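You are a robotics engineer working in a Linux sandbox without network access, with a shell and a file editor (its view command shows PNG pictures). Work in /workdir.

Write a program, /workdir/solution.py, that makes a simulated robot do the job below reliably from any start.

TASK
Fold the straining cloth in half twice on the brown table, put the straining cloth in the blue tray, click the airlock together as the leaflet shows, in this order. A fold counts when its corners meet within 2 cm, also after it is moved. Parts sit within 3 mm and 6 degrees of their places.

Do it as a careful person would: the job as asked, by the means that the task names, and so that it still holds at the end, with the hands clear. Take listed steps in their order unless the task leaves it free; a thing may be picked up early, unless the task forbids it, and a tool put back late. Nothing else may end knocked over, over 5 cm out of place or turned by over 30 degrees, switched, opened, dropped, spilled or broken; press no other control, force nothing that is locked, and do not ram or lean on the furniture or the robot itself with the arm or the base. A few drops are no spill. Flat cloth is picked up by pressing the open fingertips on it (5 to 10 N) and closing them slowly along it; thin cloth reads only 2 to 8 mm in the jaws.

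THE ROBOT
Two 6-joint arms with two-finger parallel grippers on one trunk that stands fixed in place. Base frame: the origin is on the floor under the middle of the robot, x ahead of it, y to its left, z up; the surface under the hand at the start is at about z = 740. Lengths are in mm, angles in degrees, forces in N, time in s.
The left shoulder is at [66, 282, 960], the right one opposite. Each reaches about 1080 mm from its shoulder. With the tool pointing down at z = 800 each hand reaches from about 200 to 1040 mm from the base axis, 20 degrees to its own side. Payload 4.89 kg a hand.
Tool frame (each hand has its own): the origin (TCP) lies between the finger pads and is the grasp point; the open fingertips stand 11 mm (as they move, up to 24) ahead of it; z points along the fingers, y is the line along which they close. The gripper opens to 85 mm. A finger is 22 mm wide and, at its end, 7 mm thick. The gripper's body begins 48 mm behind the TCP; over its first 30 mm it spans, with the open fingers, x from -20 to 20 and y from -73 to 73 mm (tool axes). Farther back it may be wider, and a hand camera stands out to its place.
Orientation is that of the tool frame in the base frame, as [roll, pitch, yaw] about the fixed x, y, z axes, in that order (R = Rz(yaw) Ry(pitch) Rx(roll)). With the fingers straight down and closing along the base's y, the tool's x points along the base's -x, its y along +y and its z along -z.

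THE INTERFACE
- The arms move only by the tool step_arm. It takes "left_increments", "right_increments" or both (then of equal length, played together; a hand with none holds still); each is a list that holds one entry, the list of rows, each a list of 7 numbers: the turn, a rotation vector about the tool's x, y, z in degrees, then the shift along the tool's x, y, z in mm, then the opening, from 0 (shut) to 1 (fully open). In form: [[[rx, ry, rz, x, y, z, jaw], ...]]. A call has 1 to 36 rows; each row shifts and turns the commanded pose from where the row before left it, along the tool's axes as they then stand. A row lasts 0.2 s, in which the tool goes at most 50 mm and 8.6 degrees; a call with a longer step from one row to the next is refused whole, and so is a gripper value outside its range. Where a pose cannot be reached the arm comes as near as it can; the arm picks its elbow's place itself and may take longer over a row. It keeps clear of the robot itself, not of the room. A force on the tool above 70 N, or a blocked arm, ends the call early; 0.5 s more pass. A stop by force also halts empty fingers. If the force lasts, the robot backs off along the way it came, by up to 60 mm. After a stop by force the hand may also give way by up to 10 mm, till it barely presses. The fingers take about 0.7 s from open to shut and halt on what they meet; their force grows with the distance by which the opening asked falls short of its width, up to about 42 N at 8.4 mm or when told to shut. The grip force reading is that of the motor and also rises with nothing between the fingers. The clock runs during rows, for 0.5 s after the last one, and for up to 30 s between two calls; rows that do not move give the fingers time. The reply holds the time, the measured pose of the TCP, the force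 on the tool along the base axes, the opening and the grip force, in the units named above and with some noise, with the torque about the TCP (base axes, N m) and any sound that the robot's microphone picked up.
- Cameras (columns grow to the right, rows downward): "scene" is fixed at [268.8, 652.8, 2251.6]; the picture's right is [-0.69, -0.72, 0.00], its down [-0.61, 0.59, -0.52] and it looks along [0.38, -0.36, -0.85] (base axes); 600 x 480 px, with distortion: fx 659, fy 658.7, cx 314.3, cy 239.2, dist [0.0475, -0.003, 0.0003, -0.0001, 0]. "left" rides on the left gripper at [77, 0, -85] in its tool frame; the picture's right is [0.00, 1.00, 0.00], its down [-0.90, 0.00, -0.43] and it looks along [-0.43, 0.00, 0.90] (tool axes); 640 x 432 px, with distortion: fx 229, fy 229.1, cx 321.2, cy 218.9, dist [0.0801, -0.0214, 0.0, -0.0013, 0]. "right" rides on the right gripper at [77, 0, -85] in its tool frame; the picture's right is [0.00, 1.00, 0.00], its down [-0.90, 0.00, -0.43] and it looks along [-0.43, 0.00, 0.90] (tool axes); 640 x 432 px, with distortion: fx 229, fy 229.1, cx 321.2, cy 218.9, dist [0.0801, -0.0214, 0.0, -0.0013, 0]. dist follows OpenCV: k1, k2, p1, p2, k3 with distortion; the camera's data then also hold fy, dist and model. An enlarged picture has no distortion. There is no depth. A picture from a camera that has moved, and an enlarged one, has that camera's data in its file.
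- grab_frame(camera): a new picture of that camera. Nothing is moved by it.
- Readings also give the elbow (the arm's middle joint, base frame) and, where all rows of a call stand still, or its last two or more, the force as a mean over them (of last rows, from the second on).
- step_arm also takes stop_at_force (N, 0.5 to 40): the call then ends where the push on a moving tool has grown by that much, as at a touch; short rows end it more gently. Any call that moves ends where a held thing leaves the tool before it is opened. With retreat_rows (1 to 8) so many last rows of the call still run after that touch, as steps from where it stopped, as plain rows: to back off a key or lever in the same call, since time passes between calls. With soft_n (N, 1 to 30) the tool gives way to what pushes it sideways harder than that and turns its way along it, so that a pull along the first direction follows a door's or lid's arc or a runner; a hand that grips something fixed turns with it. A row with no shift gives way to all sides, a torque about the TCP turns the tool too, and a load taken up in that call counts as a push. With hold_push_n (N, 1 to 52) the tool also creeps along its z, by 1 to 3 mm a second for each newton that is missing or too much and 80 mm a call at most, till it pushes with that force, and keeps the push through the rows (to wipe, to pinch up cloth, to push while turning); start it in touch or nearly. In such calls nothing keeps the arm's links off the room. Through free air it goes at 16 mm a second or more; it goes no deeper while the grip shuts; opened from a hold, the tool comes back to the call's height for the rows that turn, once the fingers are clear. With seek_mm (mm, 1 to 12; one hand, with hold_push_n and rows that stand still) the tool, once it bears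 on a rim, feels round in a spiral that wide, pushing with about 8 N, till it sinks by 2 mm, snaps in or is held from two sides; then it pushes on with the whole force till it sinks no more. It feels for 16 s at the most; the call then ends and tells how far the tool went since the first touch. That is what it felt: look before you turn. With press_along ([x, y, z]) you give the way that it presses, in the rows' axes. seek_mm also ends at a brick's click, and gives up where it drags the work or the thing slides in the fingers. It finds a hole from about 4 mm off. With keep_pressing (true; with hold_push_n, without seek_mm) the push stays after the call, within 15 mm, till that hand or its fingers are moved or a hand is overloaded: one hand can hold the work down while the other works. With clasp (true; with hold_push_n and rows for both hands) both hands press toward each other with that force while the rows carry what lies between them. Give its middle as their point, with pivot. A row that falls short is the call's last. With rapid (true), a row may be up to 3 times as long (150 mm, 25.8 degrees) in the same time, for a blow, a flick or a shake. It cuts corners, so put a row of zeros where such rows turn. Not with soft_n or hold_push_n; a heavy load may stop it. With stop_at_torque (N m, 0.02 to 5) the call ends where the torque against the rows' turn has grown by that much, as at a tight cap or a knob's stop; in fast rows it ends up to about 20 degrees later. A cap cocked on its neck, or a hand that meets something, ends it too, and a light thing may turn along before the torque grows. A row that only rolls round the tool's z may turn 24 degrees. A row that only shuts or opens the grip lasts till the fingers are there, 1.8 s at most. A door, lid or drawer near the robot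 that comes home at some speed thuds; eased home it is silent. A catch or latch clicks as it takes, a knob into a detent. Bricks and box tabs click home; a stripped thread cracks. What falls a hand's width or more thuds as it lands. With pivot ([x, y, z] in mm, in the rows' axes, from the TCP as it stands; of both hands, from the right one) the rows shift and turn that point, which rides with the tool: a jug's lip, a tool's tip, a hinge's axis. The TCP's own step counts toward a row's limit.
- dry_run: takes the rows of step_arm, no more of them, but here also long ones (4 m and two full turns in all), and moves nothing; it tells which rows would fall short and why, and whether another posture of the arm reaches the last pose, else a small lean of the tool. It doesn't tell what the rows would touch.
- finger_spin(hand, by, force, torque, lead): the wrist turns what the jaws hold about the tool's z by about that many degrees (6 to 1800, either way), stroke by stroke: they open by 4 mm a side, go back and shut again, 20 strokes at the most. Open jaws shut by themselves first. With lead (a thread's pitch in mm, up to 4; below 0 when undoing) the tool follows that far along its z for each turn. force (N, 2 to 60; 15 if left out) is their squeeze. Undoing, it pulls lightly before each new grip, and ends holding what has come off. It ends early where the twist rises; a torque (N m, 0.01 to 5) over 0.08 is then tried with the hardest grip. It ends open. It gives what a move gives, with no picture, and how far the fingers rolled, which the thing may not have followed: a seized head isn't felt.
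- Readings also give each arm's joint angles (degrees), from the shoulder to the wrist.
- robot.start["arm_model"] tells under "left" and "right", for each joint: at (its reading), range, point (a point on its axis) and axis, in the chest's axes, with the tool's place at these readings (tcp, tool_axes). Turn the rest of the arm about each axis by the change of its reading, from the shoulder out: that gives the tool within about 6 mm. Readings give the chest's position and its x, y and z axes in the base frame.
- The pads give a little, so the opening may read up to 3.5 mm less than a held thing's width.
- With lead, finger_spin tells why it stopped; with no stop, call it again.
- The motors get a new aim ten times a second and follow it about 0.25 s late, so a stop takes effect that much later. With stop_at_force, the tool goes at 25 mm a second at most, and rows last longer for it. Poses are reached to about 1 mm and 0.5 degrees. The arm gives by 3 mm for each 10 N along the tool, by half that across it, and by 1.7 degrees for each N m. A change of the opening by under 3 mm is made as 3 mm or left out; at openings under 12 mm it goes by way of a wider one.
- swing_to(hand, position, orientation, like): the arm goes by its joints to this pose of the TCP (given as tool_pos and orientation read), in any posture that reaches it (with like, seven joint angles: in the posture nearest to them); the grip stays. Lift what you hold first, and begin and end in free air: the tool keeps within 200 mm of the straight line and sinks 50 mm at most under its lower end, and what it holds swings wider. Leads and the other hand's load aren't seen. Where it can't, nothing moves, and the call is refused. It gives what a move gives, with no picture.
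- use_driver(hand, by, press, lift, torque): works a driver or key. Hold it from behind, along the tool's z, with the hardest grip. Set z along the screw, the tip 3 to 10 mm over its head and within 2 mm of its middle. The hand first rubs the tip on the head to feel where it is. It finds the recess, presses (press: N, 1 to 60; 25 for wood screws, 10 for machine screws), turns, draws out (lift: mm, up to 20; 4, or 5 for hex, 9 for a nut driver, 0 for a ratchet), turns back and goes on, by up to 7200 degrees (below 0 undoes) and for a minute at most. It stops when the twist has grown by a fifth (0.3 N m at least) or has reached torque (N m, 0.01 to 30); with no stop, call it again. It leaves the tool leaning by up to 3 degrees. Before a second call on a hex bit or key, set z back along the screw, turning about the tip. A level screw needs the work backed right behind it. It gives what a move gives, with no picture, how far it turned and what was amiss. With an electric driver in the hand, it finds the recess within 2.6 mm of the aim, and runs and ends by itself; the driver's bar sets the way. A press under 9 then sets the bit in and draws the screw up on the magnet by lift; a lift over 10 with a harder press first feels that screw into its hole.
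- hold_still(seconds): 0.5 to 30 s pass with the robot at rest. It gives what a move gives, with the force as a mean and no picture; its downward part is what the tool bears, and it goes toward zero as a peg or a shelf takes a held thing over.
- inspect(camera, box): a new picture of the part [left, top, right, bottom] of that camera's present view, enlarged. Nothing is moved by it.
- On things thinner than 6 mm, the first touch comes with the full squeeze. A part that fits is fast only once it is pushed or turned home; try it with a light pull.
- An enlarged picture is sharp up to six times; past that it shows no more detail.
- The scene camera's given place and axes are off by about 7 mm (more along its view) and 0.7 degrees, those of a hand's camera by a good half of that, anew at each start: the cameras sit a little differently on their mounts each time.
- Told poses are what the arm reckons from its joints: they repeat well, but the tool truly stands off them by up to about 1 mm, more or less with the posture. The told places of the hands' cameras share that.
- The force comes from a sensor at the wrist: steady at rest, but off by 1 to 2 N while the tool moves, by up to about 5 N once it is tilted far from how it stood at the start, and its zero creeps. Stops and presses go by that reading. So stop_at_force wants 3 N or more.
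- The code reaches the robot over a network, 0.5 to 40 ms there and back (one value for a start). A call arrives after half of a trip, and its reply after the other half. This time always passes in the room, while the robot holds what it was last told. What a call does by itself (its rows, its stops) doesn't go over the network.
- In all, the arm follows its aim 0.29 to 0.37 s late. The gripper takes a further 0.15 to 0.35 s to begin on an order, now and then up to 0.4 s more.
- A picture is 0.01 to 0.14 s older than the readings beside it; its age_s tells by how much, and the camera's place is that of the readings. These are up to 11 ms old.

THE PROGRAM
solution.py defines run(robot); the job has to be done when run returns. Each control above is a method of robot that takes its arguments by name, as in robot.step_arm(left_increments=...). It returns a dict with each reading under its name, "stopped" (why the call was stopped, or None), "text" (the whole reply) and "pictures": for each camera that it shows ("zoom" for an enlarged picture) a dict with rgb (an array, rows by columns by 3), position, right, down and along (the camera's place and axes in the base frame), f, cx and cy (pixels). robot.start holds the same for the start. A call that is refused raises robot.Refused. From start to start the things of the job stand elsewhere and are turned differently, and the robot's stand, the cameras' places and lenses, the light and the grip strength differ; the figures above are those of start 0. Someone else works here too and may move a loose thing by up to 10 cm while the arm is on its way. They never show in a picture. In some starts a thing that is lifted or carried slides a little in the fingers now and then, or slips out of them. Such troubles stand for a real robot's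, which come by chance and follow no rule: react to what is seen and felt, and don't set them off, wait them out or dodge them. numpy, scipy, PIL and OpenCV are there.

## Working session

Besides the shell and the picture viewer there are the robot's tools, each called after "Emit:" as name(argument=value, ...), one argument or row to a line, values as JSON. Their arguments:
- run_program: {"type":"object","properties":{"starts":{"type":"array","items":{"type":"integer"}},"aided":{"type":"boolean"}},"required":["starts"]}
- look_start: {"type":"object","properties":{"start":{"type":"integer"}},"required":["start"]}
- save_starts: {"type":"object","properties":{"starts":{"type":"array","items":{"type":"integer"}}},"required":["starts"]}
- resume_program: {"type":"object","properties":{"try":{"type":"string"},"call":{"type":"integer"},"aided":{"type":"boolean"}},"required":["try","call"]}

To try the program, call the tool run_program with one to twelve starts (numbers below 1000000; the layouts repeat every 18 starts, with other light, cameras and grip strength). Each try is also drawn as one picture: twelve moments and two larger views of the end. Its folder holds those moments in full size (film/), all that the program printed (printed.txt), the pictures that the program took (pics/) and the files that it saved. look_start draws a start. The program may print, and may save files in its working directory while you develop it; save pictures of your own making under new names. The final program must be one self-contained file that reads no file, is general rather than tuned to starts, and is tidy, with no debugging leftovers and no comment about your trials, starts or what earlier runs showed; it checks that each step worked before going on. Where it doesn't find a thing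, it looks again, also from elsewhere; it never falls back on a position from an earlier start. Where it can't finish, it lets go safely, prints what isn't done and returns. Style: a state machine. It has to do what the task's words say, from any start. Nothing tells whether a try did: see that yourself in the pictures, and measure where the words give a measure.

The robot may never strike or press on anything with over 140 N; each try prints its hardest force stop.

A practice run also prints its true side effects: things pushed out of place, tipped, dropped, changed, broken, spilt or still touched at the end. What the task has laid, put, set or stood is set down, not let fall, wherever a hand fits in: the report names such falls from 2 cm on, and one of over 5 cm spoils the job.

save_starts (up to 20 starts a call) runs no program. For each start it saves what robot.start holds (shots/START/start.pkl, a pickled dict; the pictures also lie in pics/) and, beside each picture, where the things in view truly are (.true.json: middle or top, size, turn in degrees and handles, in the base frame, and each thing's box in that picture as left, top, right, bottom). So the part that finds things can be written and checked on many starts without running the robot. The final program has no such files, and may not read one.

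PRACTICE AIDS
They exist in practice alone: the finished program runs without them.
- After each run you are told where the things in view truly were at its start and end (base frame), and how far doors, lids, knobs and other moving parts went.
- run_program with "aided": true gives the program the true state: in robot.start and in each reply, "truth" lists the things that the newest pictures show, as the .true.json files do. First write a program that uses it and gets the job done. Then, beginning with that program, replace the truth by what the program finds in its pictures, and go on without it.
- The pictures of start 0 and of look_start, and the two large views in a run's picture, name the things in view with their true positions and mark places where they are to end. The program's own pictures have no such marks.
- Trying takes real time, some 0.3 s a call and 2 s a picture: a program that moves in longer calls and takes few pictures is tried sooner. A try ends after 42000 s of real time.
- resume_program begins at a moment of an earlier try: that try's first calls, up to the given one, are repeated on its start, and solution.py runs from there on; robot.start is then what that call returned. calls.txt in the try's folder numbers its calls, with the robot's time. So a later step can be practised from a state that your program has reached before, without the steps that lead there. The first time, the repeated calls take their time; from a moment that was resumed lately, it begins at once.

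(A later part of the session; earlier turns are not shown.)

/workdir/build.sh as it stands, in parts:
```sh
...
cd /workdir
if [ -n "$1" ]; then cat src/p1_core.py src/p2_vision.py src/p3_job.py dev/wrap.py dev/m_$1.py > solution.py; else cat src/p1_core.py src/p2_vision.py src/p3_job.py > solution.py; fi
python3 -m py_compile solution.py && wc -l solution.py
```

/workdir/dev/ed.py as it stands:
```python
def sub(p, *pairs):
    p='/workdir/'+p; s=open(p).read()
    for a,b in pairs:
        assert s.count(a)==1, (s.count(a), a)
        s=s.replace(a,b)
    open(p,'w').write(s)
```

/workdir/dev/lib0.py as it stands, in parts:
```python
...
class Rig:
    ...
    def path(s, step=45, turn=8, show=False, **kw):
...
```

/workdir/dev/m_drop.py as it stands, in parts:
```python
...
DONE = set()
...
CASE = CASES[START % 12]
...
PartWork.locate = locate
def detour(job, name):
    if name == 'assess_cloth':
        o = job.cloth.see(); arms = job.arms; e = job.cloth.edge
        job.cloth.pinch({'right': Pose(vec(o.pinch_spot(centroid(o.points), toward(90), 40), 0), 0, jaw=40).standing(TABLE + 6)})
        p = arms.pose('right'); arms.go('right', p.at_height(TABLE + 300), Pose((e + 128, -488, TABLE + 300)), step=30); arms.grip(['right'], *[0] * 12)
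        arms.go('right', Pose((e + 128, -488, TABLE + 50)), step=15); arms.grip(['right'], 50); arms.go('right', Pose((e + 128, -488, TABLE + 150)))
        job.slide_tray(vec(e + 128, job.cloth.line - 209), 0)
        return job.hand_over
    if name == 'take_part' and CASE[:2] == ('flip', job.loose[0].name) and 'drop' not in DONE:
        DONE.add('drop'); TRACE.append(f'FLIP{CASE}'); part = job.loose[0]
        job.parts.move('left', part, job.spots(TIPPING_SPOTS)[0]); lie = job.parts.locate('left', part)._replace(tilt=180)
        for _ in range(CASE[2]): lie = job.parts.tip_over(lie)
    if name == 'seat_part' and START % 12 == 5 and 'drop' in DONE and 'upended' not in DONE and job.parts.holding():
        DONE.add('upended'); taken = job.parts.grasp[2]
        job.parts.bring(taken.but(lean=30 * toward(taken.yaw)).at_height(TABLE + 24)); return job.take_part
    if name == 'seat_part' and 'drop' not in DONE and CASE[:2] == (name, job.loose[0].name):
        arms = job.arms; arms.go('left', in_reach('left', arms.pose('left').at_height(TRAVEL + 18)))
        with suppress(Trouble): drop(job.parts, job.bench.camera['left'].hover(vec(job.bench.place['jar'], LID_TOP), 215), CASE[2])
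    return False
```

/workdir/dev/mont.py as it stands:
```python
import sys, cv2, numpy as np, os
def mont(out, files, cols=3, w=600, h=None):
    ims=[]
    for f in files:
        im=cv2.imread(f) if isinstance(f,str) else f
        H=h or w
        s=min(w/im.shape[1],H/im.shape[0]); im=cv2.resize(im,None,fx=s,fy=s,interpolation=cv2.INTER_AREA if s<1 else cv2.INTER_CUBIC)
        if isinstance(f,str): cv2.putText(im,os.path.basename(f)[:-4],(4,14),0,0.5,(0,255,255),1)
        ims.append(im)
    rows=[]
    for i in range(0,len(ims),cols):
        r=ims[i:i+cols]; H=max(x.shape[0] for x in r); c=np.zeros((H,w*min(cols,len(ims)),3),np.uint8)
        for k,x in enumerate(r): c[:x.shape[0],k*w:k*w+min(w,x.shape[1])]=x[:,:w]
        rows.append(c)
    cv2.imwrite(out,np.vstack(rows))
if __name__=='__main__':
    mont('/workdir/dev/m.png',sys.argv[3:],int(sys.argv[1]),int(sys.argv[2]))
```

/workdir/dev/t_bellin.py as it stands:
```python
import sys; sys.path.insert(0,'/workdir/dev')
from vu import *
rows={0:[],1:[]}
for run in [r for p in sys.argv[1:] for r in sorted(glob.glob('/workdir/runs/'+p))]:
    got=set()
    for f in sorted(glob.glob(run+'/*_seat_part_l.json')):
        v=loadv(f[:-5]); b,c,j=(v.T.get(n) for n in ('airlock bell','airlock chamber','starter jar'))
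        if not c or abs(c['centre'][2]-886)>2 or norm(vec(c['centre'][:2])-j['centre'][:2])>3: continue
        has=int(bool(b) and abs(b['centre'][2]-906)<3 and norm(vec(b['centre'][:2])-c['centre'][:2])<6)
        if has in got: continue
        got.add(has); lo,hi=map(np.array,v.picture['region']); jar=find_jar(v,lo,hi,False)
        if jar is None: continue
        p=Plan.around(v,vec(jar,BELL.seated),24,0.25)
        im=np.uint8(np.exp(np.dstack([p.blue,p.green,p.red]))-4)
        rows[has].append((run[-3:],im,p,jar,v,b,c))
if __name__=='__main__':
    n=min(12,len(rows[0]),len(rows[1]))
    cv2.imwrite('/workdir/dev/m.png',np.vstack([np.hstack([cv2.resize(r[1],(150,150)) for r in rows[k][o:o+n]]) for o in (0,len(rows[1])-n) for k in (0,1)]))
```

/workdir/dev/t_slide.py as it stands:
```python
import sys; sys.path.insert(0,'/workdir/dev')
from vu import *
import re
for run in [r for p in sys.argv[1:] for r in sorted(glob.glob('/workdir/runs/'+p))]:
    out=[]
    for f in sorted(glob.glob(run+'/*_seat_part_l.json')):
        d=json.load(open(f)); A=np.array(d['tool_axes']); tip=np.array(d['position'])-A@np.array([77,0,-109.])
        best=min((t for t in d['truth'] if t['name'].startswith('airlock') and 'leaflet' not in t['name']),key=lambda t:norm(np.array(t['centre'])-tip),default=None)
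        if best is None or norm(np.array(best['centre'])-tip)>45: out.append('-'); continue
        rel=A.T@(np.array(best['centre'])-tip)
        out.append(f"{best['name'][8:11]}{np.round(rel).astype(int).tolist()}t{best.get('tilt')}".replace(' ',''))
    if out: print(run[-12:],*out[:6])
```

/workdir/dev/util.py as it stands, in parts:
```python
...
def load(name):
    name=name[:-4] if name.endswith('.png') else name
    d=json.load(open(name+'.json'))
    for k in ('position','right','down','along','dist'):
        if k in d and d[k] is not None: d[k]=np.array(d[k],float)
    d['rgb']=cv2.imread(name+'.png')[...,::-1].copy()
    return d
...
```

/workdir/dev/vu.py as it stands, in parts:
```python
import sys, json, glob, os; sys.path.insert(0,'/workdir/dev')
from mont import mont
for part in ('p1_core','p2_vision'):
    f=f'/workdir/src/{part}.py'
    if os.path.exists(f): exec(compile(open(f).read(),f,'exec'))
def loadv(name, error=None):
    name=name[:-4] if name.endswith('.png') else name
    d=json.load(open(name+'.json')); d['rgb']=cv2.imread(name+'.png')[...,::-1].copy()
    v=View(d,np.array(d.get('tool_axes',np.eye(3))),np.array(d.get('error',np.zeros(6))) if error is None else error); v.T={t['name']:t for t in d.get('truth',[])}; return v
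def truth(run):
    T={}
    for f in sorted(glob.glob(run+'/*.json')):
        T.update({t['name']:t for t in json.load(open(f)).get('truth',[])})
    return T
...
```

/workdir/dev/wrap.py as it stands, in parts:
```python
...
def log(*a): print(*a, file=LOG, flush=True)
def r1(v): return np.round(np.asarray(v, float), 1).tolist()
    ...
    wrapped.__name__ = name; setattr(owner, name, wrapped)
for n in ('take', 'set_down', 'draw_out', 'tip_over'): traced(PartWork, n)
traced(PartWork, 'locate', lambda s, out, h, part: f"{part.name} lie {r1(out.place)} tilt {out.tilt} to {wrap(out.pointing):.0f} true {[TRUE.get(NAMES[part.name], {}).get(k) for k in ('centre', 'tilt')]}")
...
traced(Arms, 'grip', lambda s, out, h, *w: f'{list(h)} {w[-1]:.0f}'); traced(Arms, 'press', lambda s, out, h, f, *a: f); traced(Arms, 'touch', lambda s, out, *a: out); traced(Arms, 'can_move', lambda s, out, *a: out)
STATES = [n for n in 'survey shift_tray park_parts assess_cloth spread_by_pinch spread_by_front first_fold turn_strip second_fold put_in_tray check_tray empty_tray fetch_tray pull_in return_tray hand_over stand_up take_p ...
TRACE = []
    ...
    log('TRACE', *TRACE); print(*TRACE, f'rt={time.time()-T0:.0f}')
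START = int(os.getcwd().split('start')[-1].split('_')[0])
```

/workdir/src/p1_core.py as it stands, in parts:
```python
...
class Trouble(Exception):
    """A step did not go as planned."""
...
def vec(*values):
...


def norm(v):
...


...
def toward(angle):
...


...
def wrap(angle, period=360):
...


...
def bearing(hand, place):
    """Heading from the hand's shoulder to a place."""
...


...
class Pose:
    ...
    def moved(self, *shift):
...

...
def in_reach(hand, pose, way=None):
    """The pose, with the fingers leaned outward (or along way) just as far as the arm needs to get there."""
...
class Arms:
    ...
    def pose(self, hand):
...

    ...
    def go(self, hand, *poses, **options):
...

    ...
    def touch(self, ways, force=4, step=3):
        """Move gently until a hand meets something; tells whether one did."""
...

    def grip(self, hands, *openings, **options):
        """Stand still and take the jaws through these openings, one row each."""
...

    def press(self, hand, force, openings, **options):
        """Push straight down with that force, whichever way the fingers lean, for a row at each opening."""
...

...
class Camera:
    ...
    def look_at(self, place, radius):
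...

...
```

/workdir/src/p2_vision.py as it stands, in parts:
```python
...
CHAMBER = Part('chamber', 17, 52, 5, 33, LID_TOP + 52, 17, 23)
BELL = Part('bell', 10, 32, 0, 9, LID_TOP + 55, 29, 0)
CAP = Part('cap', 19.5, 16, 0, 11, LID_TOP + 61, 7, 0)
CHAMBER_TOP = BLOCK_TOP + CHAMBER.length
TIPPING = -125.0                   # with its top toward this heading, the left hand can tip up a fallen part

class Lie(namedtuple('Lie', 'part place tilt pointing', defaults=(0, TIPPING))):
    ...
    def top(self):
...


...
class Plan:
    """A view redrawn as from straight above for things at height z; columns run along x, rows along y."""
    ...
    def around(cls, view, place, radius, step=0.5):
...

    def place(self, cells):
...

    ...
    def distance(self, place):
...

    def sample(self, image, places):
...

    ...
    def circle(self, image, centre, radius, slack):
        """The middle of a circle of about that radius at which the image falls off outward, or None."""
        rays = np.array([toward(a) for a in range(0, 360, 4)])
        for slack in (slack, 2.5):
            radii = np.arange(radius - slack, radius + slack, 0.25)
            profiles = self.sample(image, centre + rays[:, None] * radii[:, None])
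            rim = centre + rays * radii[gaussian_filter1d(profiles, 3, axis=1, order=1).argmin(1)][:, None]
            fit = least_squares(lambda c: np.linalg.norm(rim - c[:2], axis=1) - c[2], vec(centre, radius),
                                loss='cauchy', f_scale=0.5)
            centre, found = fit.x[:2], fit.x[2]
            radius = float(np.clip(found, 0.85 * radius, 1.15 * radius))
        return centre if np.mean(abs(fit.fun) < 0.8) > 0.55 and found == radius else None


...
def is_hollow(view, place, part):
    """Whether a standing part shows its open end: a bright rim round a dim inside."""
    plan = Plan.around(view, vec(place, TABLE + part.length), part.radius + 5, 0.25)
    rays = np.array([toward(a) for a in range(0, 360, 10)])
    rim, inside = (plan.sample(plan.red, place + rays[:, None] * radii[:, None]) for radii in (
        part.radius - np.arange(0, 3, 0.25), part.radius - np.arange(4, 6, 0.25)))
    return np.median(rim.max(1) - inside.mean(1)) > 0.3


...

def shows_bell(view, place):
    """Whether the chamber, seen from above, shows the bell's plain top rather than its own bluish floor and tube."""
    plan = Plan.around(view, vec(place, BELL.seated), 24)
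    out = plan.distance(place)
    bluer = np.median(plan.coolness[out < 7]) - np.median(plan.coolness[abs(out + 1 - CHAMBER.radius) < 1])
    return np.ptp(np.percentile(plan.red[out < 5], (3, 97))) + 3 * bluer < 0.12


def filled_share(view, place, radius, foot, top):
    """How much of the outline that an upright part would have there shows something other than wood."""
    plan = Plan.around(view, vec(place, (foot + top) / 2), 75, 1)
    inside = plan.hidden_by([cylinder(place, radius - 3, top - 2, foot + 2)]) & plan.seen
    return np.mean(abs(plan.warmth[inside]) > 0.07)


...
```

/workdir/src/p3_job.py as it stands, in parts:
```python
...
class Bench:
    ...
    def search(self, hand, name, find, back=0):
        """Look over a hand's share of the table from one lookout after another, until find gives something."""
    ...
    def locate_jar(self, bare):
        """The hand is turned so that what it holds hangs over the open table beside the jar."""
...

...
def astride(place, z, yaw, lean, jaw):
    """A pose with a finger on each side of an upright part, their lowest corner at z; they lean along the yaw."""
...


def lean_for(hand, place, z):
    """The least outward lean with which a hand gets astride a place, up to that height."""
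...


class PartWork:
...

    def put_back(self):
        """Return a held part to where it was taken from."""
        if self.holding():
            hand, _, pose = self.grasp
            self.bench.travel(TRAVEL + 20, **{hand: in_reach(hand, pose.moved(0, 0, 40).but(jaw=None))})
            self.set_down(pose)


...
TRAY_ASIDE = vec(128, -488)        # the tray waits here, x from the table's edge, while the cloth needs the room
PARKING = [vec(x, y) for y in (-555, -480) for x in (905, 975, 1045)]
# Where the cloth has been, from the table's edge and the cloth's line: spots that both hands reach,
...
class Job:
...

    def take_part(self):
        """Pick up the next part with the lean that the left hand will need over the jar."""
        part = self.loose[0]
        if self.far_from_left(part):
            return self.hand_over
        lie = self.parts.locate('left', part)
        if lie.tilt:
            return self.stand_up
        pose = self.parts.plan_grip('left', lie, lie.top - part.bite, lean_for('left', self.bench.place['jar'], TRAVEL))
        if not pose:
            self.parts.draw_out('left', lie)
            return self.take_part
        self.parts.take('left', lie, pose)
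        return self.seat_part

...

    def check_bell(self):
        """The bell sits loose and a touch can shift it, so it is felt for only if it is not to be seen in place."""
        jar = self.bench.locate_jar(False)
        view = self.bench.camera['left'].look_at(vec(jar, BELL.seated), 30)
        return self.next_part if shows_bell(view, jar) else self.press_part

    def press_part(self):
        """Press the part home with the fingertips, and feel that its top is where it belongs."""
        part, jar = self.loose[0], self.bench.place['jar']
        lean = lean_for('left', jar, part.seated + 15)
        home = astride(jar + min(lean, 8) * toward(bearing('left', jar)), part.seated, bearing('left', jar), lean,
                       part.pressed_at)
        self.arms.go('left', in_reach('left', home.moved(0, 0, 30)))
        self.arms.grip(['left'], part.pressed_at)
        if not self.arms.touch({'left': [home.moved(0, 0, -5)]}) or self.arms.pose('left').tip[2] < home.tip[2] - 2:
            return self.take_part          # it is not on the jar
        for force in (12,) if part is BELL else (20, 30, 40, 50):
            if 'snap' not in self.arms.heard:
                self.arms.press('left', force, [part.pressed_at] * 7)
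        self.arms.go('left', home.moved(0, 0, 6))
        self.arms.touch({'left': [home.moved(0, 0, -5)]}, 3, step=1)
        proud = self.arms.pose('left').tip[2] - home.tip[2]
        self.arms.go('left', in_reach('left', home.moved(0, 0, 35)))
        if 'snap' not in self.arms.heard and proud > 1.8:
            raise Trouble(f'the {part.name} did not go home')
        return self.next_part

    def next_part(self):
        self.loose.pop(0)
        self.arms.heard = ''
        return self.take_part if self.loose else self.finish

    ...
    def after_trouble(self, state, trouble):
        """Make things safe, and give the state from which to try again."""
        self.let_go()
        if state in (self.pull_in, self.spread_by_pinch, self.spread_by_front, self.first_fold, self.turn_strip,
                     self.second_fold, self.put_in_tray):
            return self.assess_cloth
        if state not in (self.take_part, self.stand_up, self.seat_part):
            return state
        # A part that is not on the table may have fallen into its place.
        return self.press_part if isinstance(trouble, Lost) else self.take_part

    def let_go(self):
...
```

```bash
cd /workdir; cat > dev/s_slip.py <<'E'
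import sys,glob,re
for run in [r for p in sys.argv[1:] for r in sorted(glob.glob('/workdir/runs/'+p))]:
    L=open(run+'/log.txt').read().splitlines(); st=''; 
    for i,l in enumerate(L):
        if l.startswith('=='): st=l.split()[1]
        if 'TROUBLE' in l and ('held thing left' in l or 'slipped' in l):
            at=re.findall(r'[lr]\((\d+,-?\d+,\d+)',l.split("')")[-1])
            took=next((re.findall(r'[lr]\((\d+,-?\d+)',m) for m in L[i::-1] if m.startswith('  take ')),None)
            nxt=next((m for m in L[i:] if ' lie [' in m),'')
            m=re.search(r'locate (\w+) lie \[(.*?)\] tilt (\d+)',nxt)
            print(run[-12:].replace('_start',' '),st[:4],took,at,m and m.groups())
E
python3 dev/s_slip.py '019_*' '02[0-4]_*' | tr -d "'[]()" | cut -c1-100
```

```text
019 309 hand 1023,-191 886,-113,795 None
019 311 park 921,-99 905,-556,792 None
019 312 seat 701,-8 830,147,965 None
019 316 park 917,-113 906,-526,793 None
019 317 seat 698,-11 831,149,965 None
020 326 park 956,-250 905,-555,792 None
020 326 park 1001,-251 904,-557,785 None
020 328 hand 905,-555 862,-83,780 None
020 333 hand 1008,-130 697,-54,786 None
021 336 hand 976,-556 893,-66,783 cap, 946.9, -128.6, 0
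021 336 seat 833,-0 909,240,969 cap, 906.7, 168.5, 180
021 337 hand 954,-297 877,-51,781 cap, 929.1, -94.9, 0
021 337 hand 905,-556 788,-22,784 bell, 867.3, -56.0, 90
021 340 hand 976,-554 928,-190,783 cap, 939.3, -281.0, 0
021 344 park 957,-251 908,-541,787 cap, 984.4, -310.9, 0
021 344 stan 770,-8 770,-8,794 bell, 786.5, 36.1, 90
021 347 hand 905,-555 788,-20,787 chamber, 712.3, 220.1, 0
022 350 hand 1003,-281 926,-137,784 cap, 920.1, -200.2, 0
022 352 hand 904,-556 883,-72,786 bell, 933.8, -104.0, 90
022 352 seat 770,-10 799,28,958 bell, 637.5, 45.4, 180
022 359 seat 768,-11 768,-11,947 bell, 829.7, -45.0, 180
023 362 hand 905,-556 909,-365,786 bell, 933.0, -475.2, 90
023 363 hand 936,-303 901,-77,781 cap, 916.6, -130.8, 0
023 363 hand 1029,-257 771,-10,790 chamber, 663.3, 226.1, 0
023 363 seat 698,-11 769,40,961 bell, 848.1, 217.3, 90
023 365 hand 905,-555 912,-140,788 bell, 919.6, -98.1, 180
023 366 park 949,-273 916,-492,780 cap, 918.6, -437.5, 90
023 366 hand 919,-437 913,-140,795 cap, 908.9, -180.6, 180
023 366 seat 822,70 837,122,962 bell, 792.8, 11.2, 90
023 366 stan 793,11 698,-10,782 bell, 717.2, -30.8, 90
023 366 seat 702,-2 831,161,968 cap, 666.6, 204.9, 180
023 367 seat 833,-19 836,41,959 cap, 842.6, 7.9, 0
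023 370 park 917,-110 913,-290,788 bell, 999.6, -227.0, 180
024 372 hand 976,-555 920,-141,781 cap, 960.4, -178.5, 180
024 376 stan 979,355 700,-12,839 chamber, 696.2, -9.5, 180
024 377 hand 1001,-102 825,-38,791 bell, 921.3, -62.5, 90
024 380 hand 986,-310 890,-62,783 cap, 902.4, -80.3, 0
024 380 hand 902,-80 833,0,780 cap, 821.9, -1.5, 180
```

```bash
cd /workdir && awk '/== take_part/{n++} n>=2' runs/024_start376/log.txt | grep -E "lie \[|plan_grip|TROUBLE|touch True|draw_out|locate jar" | cut -c1-170 | head -24; cat > dev/s_jar.py <<'E'
import sys,glob,json
last=None
for f in sorted(glob.glob(f'/workdir/runs/{sys.argv[1]}/*_[lr].json')):
    T={t['name']:t for t in json.load(open(f))['truth']}
    now=[(n[8:],T[n]['centre'],T[n].get('tilt')) for n in ('starter jar','airlock chamber') if n in T]
    if now!=last: print(f.split('/')[-1][:14],now); last=now
E
python3 dev/s_jar.py 024_start376 | head -22
```

```text
  TROUBLE Trouble('the block is not where it was') t375
  locate chamber lie [978.8, 357.5] tilt 180 to -125 true [[979.0, 359.0, 774.0], 180] t390
  locate chamber lie [978.8, 357.4] tilt 180 to -125 true [[979.0, 359.0, 774.0], 180] t392
  locate chamber lie [978.6, 357.5] tilt 180 to -125 true [[979.0, 359.0, 774.0], 180] t410
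  plan_grip yaw -79 lean 14 jaw 34 t412
  touch True t422 l(980,356,793.7) w56.1
  TROUBLE Trouble('the fingers met something on their way to the chamber') t422
  locate chamber lie [978.7, 357.8] tilt 180 to -125 true [[979.0, 359.0, 774.0], 180] t434
  locate chamber lie [978.7, 357.8] tilt 180 to -125 true [[979.0, 359.0, 774.0], 180] t436
  locate chamber lie [978.5, 357.6] tilt 180 to -125 true [[979.0, 359.0, 774.0], 180] t455
  plan_grip yaw -79 lean 14 jaw 34 t456
  touch True t467 l(979,355,789.3) w56.3
  TROUBLE Trouble('the fingers met something on their way to the chamber') t467
  locate chamber lie [978.7, 357.7] tilt 180 to -125 true [[979.0, 359.0, 774.0], 180] t480
  locate chamber lie [978.7, 357.6] tilt 180 to -125 true [[979.0, 359.0, 774.0], 180] t482
  locate chamber lie [978.7, 357.6] tilt 180 to -125 true [[979.0, 359.0, 774.0], 180] t500
  plan_grip yaw -79 lean 14 jaw 34 t502
  touch True t512 l(979,355,788.7) w56.3
  TROUBLE Trouble('the fingers met something on their way to the chamber') t512
  locate chamber lie [978.8, 357.5] tilt 180 to -125 true [[979.0, 359.0, 774.0], 180] t525
  locate chamber lie [978.8, 357.6] tilt 180 to -125 true [[979.0, 359.0, 774.0], 180] t527
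  locate chamber lie [978.8, 357.3] tilt 180 to -125 true [[979.0, 359.0, 774.0], 180] t546
  plan_grip yaw -79 lean 16 jaw 34 t547
  touch True t557 l(980,354,787.9) w56.3
001_survey_l.j [('jar', [946.0, 267.0, 804.0], 0), ('chamber', [694.0, 209.0, 781.0], 0)]
046_take_part_ [('jar', [946.0, 267.0, 804.0], 0), ('chamber', [979.0, 359.0, 774.0], 180)]
067_stand_up_l [('jar', [911.0, 304.0, 804.0], 0), ('chamber', [979.0, 359.0, 774.0], 180)]
068_take_part_ [('jar', [910.0, 302.0, 804.0], 0), ('chamber', [979.0, 359.0, 774.0], 180)]
077_take_part_ [('jar', [910.0, 301.0, 804.0], 0), ('chamber', [979.0, 359.0, 774.0], 180)]
104_take_part_ [('jar', [910.0, 300.0, 804.0], 0), ('chamber', [979.0, 359.0, 774.0], 180)]
113_take_part_ [('jar', [909.0, 300.0, 804.0], 0), ('chamber', [979.0, 359.0, 774.0], 180)]
122_take_part_ [('jar', [909.0, 299.0, 804.0], 0), ('chamber', [979.0, 359.0, 774.0], 180)]
158_take_part_ [('jar', [908.0, 298.0, 804.0], 0), ('chamber', [979.0, 359.0, 774.0], 180)]
191_stand_up_l [('jar', [908.0, 298.0, 804.0], 0), ('chamber', [708.0, 7.0, 756.0], 90)]
192_seat_part_ [('jar', [908.0, 298.0, 804.0], 0), ('chamber', [913.0, 200.0, 971.0], 27)]
193_seat_part_ [('jar', [908.0, 298.0, 804.0], 0), ('chamber', [898.0, 227.0, 971.0], 27)]
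195_take_part_ [('jar', [908.0, 298.0, 804.0], 0), ('chamber', [908.0, 298.0, 886.0], 0)]
```

```bash
cd /workdir && for s in 380 382; do awk '/locate bell lie/{b=""} {b=b"\n"$0} /== next_part/{if(b~/check_bell/){print b; exit}}' runs/024_start$s/log.txt | grep -v -E "shot|filled" | cut -c1-130 | tail -16; done; python3 dev/t_slide.py '024_start380' '024_start382';  python3 dev/mont.py 6 260 runs/024_start38[02]/*check_bell_l.png $(ls runs/024_start382/*seat_part_l.png | tail -1)
```

```text
  locate bell lie [832.3, 1.0] tilt 0 to -125 true [[833.0, 0.0, 756.0], 0] t450
  plan_grip yaw -28 lean 4 jaw 20 t452
  touch False t460 l(832,1,762.9) w42.0
  grip ['left'] 14 t462 l(832,1,763.0) w19.9
  take  t463 l(833,1,804.0) w19.9
== seat_part c296 rt1939 t463
  locate jar [934.9, 277.8] off [-0.1, 0.8] t468 l(905,204,972.6) w19.9
  touch True t475 l(936,278,920.9) w19.9
  grip ['left'] 36 t476 l(936,278,920.8) w36.5
== check_bell c303 rt1992 t477 l(936,278,965.4) w36.5
  locate jar [934.9, 277.8] off [-0.1, 0.8] t482 l(904,205,973.2) w36.5
== next_part c308 rt2008 t483

  locate bell lie [767.5, -35.4] tilt 0 to -125 true [[767.0, -34.0, 756.0], 0] t437
  plan_grip yaw -33 lean 4 jaw 20 t438
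  touch False t443 l(768,-36,763.6) w41.9
  grip ['left'] 14 t445 l(768,-36,763.7) w20.1
  take  t446 l(768,-36,803.2) w20.1
== seat_part c291 rt1815 t446
  locate jar [932.2, 278.4] off [-0.8, -1.6] t451 l(902,206,974.2) w20.1
  touch True t458 l(933,279,921.4) w20.1
  grip ['left'] 36 t459 l(933,279,921.4) w36.0
== check_bell c298 rt1872 t460 l(933,279,966.3) w36.0
  locate jar [932.2, 278.2] off [-0.8, -1.8] t465 l(909,204,972.5) w36.0
== next_part c303 rt1887 t466
024_start380 cha[0,0,0]t7 bel[-1,0,6]t7
024_start382 cha[3,0,-6]t7 bel[3,0,7]t6 cap[2,0,-5]t5
```

View /workdir/dev/m.png

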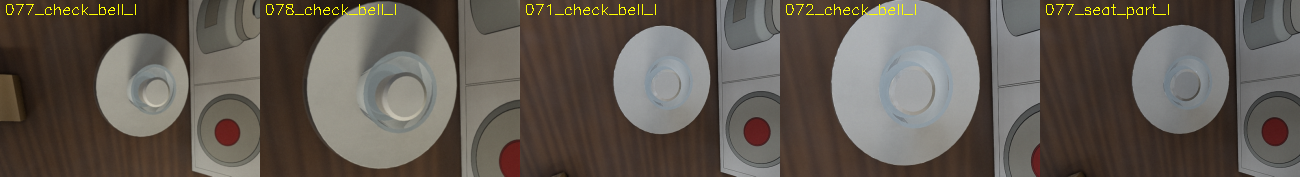

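```bash
cd /workdir && cat > dev/t_bellin4.py <<'E'
exec(open('/workdir/dev/t_bellin.py').read().split("if __name__")[0])
rays=np.array([toward(a) for a in range(0,360,6)])
def ring_centre(plan, place, radii, reach):
    chans=[cv2.GaussianBlur(c,(0,0),1.5) for c in (plan.green, 3*plan.coolness)]
    grads=[np.dstack(np.gradient(c)[::-1]) for c in chans]
    grid=np.array([place+(a,b) for a in np.arange(-reach,reach+.1,.25) for b in np.arange(-reach,reach+.1,.25)])
    score=0
    for r in radii:
        pts=grid[:,None]+rays*r
        g=np.sqrt(sum((plan.sample(G,pts)*rays).sum(-1)**2 for G in grads))
        score=score+np.minimum(g,CLIP).mean(1)
    return grid[score.argmax()]
for CLIP in (0.01,0.02):
  for radii in ((8.5,10),(9,9.5,10),(10,),(8,9,10)):
    E=[];ims=[]
    for name,im,p,jar,v,b,c in rows[1]:
        q=Plan.around(v,vec(jar,BELL.seated-1),24,0.25)
        m=ring_centre(q,jar,radii,5); t=vec(b['centre'][:2])-c['centre'][:2]
        E.append(m-jar-t)
        im=im.copy(); cv2.circle(im,tuple(np.int32((m-q.low)*4*8)),int(10*4*8),(0,0,255),1,cv2.LINE_AA,3); cv2.circle(im,tuple(np.int32((jar-q.low)*4*8)),int(17*4*8),(0,160,0),1,cv2.LINE_AA,3); ims.append(cv2.resize(im,(150,150)))
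    E=np.array(E); print(CLIP,radii,E.mean(0).round(2),E.std(0).round(2),np.sort(np.linalg.norm(E,axis=1))[-6:].round(1))
    if CLIP==0.01 and radii==(8.5,10): cv2.imwrite('/workdir/dev/m.png',np.vstack([np.hstack(ims[o:o+12]) for o in range(0,36,12)]))
E
python3 dev/t_bellin4.py '024_*' '023_*' '022_*' '021_*' '020_*'
```

```text
0.01 (8.5, 10) [0.24 0.09] [0.89 0.57] [1.5 1.8 1.8 2.3 2.6 2.6]
0.01 (9, 9.5, 10) [-0.13  0.25] [0.92 0.77] [1.6 1.8 1.8 1.8 2.2 2.3]
0.01 (10,) [-0.57  0.06] [0.97 0.63] [1.9 2.2 2.2 2.2 2.5 2.7]
0.01 (8, 9, 10) [0.44 0.19] [0.88 0.86] [2.  2.3 2.5 2.7 2.9 4.8]
0.02 (8.5, 10) [0.47 0.04] [0.71 0.51] [1.8 2.  2.1 2.2 2.3 2.6]
0.02 (9, 9.5, 10) [-0.18  0.31] [0.8  0.76] [1.5 1.5 1.5 1.5 2.1 2.4]
0.02 (10,) [-0.04  0.03] [0.68 0.49] [1.3 1.3 1.4 1.5 1.5 1.6]
0.02 (8, 9, 10) [0.53 0.22] [0.84 1.  ] [2.  2.1 2.5 2.7 2.9 5.8]
```

View /workdir/dev/m.png

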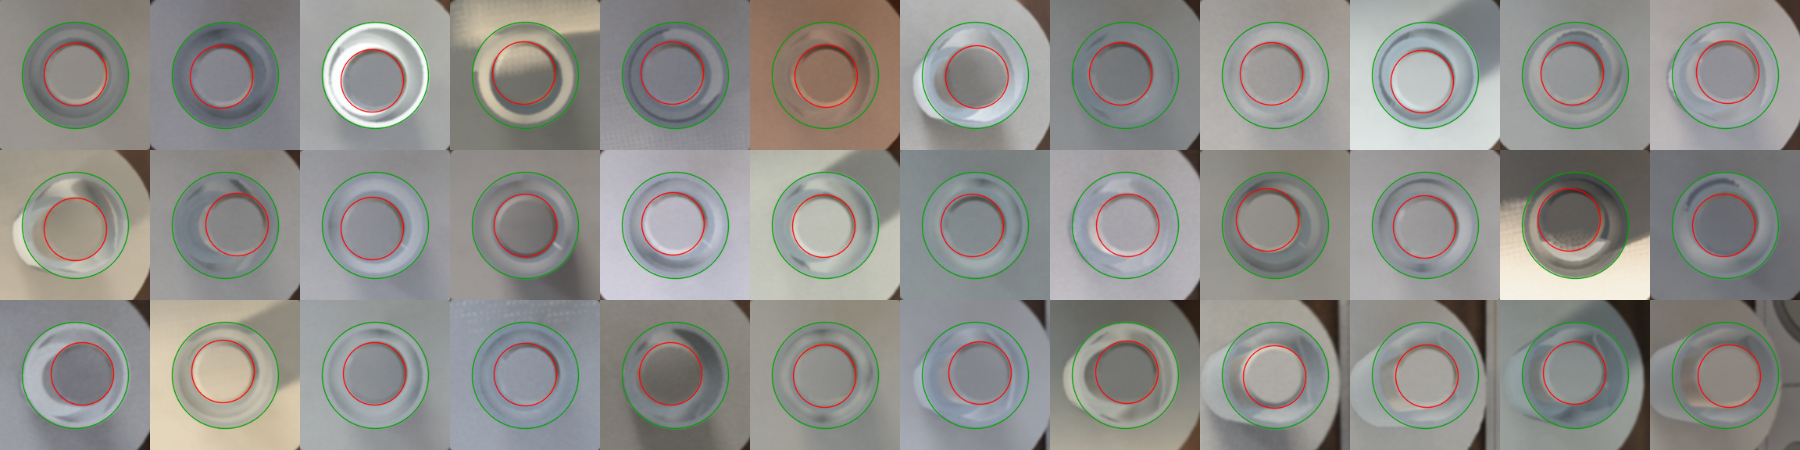

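```bash
cd /workdir && cp -r src dev/src_024 && cat > dev/t_bellin5.py <<'E'
exec(open('/workdir/dev/t_bellin.py').read().split("if __name__")[0])
rays=np.array([toward(a) for a in range(0,360,6)])
P=[(Plan.around(v,vec(jar,BELL.seated-1),24,0.25),jar,vec(b['centre'][:2])-c['centre'][:2]) for name,im,p,jar,v,b,c in rows[1]]
for r,h in ((10,.5),(10,.8),(10.3,.6),(9.7,.6)):
  for w in (2,4):
   for clip in (0.1,0.2,0.4):
    E=[]
    for plan,jar,t in P:
        mids=np.dstack([plan.x,plan.y])[plan.distance(jar)<5]
        step=[plan.sample(im,mids[:,None]+(r+h)*rays)-plan.sample(im,mids[:,None]+(r-h)*rays) for im in (plan.green,w*plan.coolness)]
        E.append(mids[np.minimum(np.hypot(*step),clip).mean(1).argmax()]-jar-t)
    E=np.array(E); print(r,h,w,clip,E.mean(0).round(2),E.std(0).round(2),np.sort(np.linalg.norm(E,axis=1))[-4:].round(1))
E
python3 dev/t_bellin5.py '024_*' '023_*' '022_*' '021_*' '020_*'
```

```text
10 0.5 2 0.1 [0.13 0.03] [0.61 0.44] [1.4 1.5 1.6 1.6]
10 0.5 2 0.2 [0.18 0.1 ] [0.63 0.45] [1.5 1.6 1.6 1.7]
10 0.5 2 0.4 [0.38 0.07] [0.62 0.43] [1.5 1.6 1.8 1.8]
10 0.5 4 0.1 [ 0.15 -0.09] [0.62 0.54] [1.3 1.5 1.6 1.6]
10 0.5 4 0.2 [0.13 0.07] [0.62 0.48] [1.5 1.5 1.6 1.7]
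10 0.5 4 0.4 [0.22 0.11] [0.69 0.46] [1.5 1.6 1.8 2. ]
10 0.8 2 0.1 [ 0.02 -0.13] [0.81 0.54] [1.8 1.8 2.  2.4]
10 0.8 2 0.2 [0.03 0.08] [0.84 0.47] [1.6 1.8 1.8 2.1]
10 0.8 2 0.4 [0.27 0.07] [0.77 0.43] [1.6 1.8 1.8 2.3]
10 0.8 4 0.1 [-0.04 -0.37] [0.81 0.64] [1.8 1.8 2.  2.5]
10 0.8 4 0.2 [ 0.02 -0.1 ] [0.74 0.59] [1.6 1.8 1.8 2. ]
10 0.8 4 0.4 [0.11 0.07] [0.8  0.44] [1.5 1.8 1.8 2. ]
10.3 0.6 2 0.1 [ 0.32 -0.08] [0.68 0.49] [1.6 1.8 1.8 2. ]
10.3 0.6 2 0.2 [0.31 0.01] [0.67 0.46] [1.5 1.6 1.8 2. ]
10.3 0.6 2 0.4 [0.32 0.03] [0.59 0.4 ] [1.5 1.6 1.6 1.8]
10.3 0.6 4 0.1 [ 0.26 -0.24] [0.65 0.52] [1.6 1.6 1.8 1.8]
10.3 0.6 4 0.2 [ 0.3  -0.06] [0.64 0.5 ] [1.6 1.6 1.8 1.9]
10.3 0.6 4 0.4 [0.31 0.04] [0.64 0.44] [1.5 1.6 1.8 1.8]
9.7 0.6 2 0.1 [-0.06  0.08] [0.82 0.7 ] [1.8 1.8 2.  2.4]
9.7 0.6 2 0.2 [-0.1   0.17] [0.87 0.69] [1.8 1.8 1.8 2.8]
9.7 0.6 2 0.4 [-0.02  0.17] [1.3  0.69] [1.8 2.  3.  6.1]
9.7 0.6 4 0.1 [-0.01 -0.09] [0.73 0.68] [1.6 1.6 1.8 2. ]
9.7 0.6 4 0.2 [-0.05  0.07] [0.68 0.69] [1.8 1.8 1.8 2.1]
9.7 0.6 4 0.4 [-0.27  0.23] [1.4  0.67] [2.5 2.8 3.2 6.1]
```

```bash
cd /workdir && python3 - <<'E'
import sys,re; sys.path.insert(0,'dev')
from ed import sub
s=open('src/p2_vision.py').read()
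old=s[s.index('def shows_bell'):s.index('def filled_share')]
sub('src/p2_vision.py',(old,'''def find_seated_bell(view, place):
    """The middle of the bell's plain top in the chamber, or None if that shows its own bluish floor and tube."""
    plan = Plan.around(view, vec(place, BELL.seated - 1), 24, 0.25)
    out = plan.distance(place)
    bluer = np.median(plan.coolness[out < 7]) - np.median(plan.coolness[abs(out + 1 - CHAMBER.radius) < 1])
    if np.ptp(np.percentile(plan.red[out < 5], (3, 97))) + 3 * bluer > 0.12:
        return None
    middles = np.dstack([plan.x, plan.y])[out < 5]
    inner, outer = (middles[:, None] + (BELL.radius + by) * RAYS for by in (-0.5, 0.5))
    steps = [plan.sample(image, outer) - plan.sample(image, inner) for image in (plan.green, 2 * plan.coolness)]
    return middles[np.minimum(np.hypot(*steps), 0.1).mean(1).argmax()]


'''),
("""TIPPING = -125.0 ""","""RAYS = np.array([toward(angle) for angle in range(0, 360, 4)])
TIPPING = -125.0 """),
("""        rays = np.array([toward(a) for a in range(0, 360, 4)])
        for slack in (slack, 2.5):
            radii = np.arange(radius - slack, radius + slack, 0.25)
            profiles = self.sample(image, centre + rays[:, None] * radii[:, None])
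            rim = centre + rays * radii[""","""        for slack in (slack, 2.5):
            radii = np.arange(radius - slack, radius + slack, 0.25)
            profiles = self.sample(image, centre + RAYS[:, None] * radii[:, None])
            rim = centre + RAYS * radii["""),
("""    rays = np.array([toward(a) for a in range(0, 360, 10)])
    rim, inside = (plan.sample(plan.red, place + rays[:, None] * radii[:, None]) for radii in (""",
"""    rim, inside = (plan.sample(plan.red, place + RAYS[:, None] * radii[:, None]) for radii in ("""))
s=open('src/p3_job.py').read()
old=s[s.index('    def check_bell'):s.index('    def next_part')]
sub('src/p3_job.py',(old,'''    def check_bell(self):
        """See that the bell is in the chamber. It sits loose, so it is slid to the middle if it stands off it."""
        for _ in range(5):
            jar = self.bench.locate_jar(False)
            bell = find_seated_bell(self.bench.camera['left'].look_at(vec(jar, BELL.seated), 30), jar)
            if bell is None:
                return self.press_part
            if norm(bell - jar) < 2:
                break
            self.parts.nudge(BELL, bell, jar)
        return self.next_part

    def press_part(self):
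        """Press the part home with the fingertips, and feel that its top is where it belongs."""
        part = self.loose[0]
        home = self.parts.hover_on(part, self.bench.place['jar'])
        if not self.arms.touch({'left': [home.moved(0, 0, -5)]}) or self.arms.pose('left').tip[2] < home.tip[2] - 2:
            return self.take_part          # it is not on the jar
        for force in (12,) if part is BELL else (20, 30, 40, 50):
            if 'snap' not in self.arms.heard:
                self.arms.press('left', force, [part.pressed_at] * 7)
        self.arms.go('left', home.moved(0, 0, 6))
        self.arms.touch({'left': [home.moved(0, 0, -5)]}, 3, step=1)
        proud = self.arms.pose('left').tip[2] - home.tip[2]
        self.arms.go('left', in_reach('left', home.moved(0, 0, 35)))
        if 'snap' not in self.arms.heard and proud > 1.8:
            raise Trouble(f'the {part.name} did not go home')
        return self.next_part

'''),
('''    def put_back(self):
''','''    def hover_on(self, part, place):
        """Bring the left fingertips over a part on the jar; gives the pose in which they touch it once it is home."""
        out, lean = bearing('left', place), lean_for('left', place, part.seated + 15)
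        home = astride(place + min(lean, 8) * toward(out), part.seated, out, lean, part.pressed_at)
        self.arms.go('left', in_reach('left', home.moved(0, 0, 30)))
        self.arms.grip(['left'], part.pressed_at)
        return home

    def nudge(self, part, place, goal):
        """Slide a loose part on the jar to a goal close by, with the fingertips lightly on its top."""
        home = self.hover_on(part, place)
        self.arms.go('left', home.moved(0, 0, 5), step=10)
        if self.arms.touch({'left': [home.moved(0, 0, -3)]}, 3, step=1):
            there = self.arms.pose('left').moved(*(goal - place), 0)
            self.arms.go('left', there, there, there, step=1, hold_push_n=3)
        self.arms.go('left', self.arms.pose('left').moved(0, 0, 12), step=2)

    def put_back(self):
'''),
("""        return self.press_part if isinstance(trouble, Lost) else self.take_part
""","""        return self.press_part if isinstance(trouble, Lost) else self.check_jar
"""),
('''    def take_part(self):
''','''    def check_jar(self):
        """See whether the jar still stands where it did."""
        self.bench.locate_jar(False)
        return self.take_part

    def take_part(self):
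'''),
("for y in (-555, -480) for x","for y in (-490, -555) for x"))
sub('dev/wrap.py',("seat_part check_bell","check_jar seat_part check_bell"),
("for n in ('take', 'set_down',","""_fsb = find_seated_bell
def find_seated_bell(view, place):
    b = _fsb(view, place); tb, tc = (TRUE.get(n, {}).get('centre') for n in ('airlock bell', 'airlock chamber'))
    TRACE.append('B' + ('none' if b is None else '%.1f,%.1f' % tuple(b - place)))
    log('  bell', None if b is None else r1(b - place), 'true', tb and tc and r1(vec(tb) - tc), TRUE.get('airlock bell', {}).get('tilt')); return b
for n in ('nudge', 'take', 'set_down',"""))
s=open('dev/m_drop.py').read()
a=s.index("def detour"); b=s.index("    if name == 'take_part' and CASE")
open('dev/m_bell.py','w').write("START = int(os.getcwd().split('start')[-1].split('_')[0])\nDONE = set()\n"+s[a:b]+'''    if name == 'check_bell' and not DONE:
        DONE.add(1)
        for k in range(8):
            jar = job.bench.locate_jar(False)
            bell = find_seated_bell(job.bench.camera['left'].look_at(vec(jar, BELL.seated), 30), jar)
            goal = jar + (k % 2 == 0) * 2.8 * toward(45 * k + 30 * START) if k < 7 else jar + 3 * toward(30 * START)
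            log('  goal', r1(goal - jar)); job.parts.nudge(BELL, bell, goal)
    if name == 'take_part' and job.loose[0] is CAP and 'jar' not in DONE:
        DONE.add('jar'); return job.check_jar
    if name == 'take_part' and job.loose[0] is CHAMBER and not DONE and 'jar0' not in TRACE:
        TRACE.append('jar0'); return job.check_jar
    return False
''')
E
./build.sh full && python3 dev/mock2.py 0 9 2>&1 | tail -8;  awk 'length>120{print FILENAME":"FNR": "length}' src/*.py; ./build.sh bell
```

```text
1740 solution.py
--- 0
done
P0.22 P0.42 E0.82 P0.82 F0.96 turn[320, 320] seco[320, 320] put_[460] retu[460] B-1.5,-4.8 B-1.5,-4.8 B-1.5,-4.8 B-1.5,-4.8 B-1.5,-4.8 rt=8
sim time 644
--- 9
done
P0.22 P0.42 E0.82 P0.82 F0.96 turn[320, 320] seco[320, 320] put_[460] retu[460] B-1.5,-4.8 B-1.5,-4.8 B-1.5,-4.8 B-1.5,-4.8 B-1.5,-4.8 rt=8
sim time 642
1756 solution.py
```

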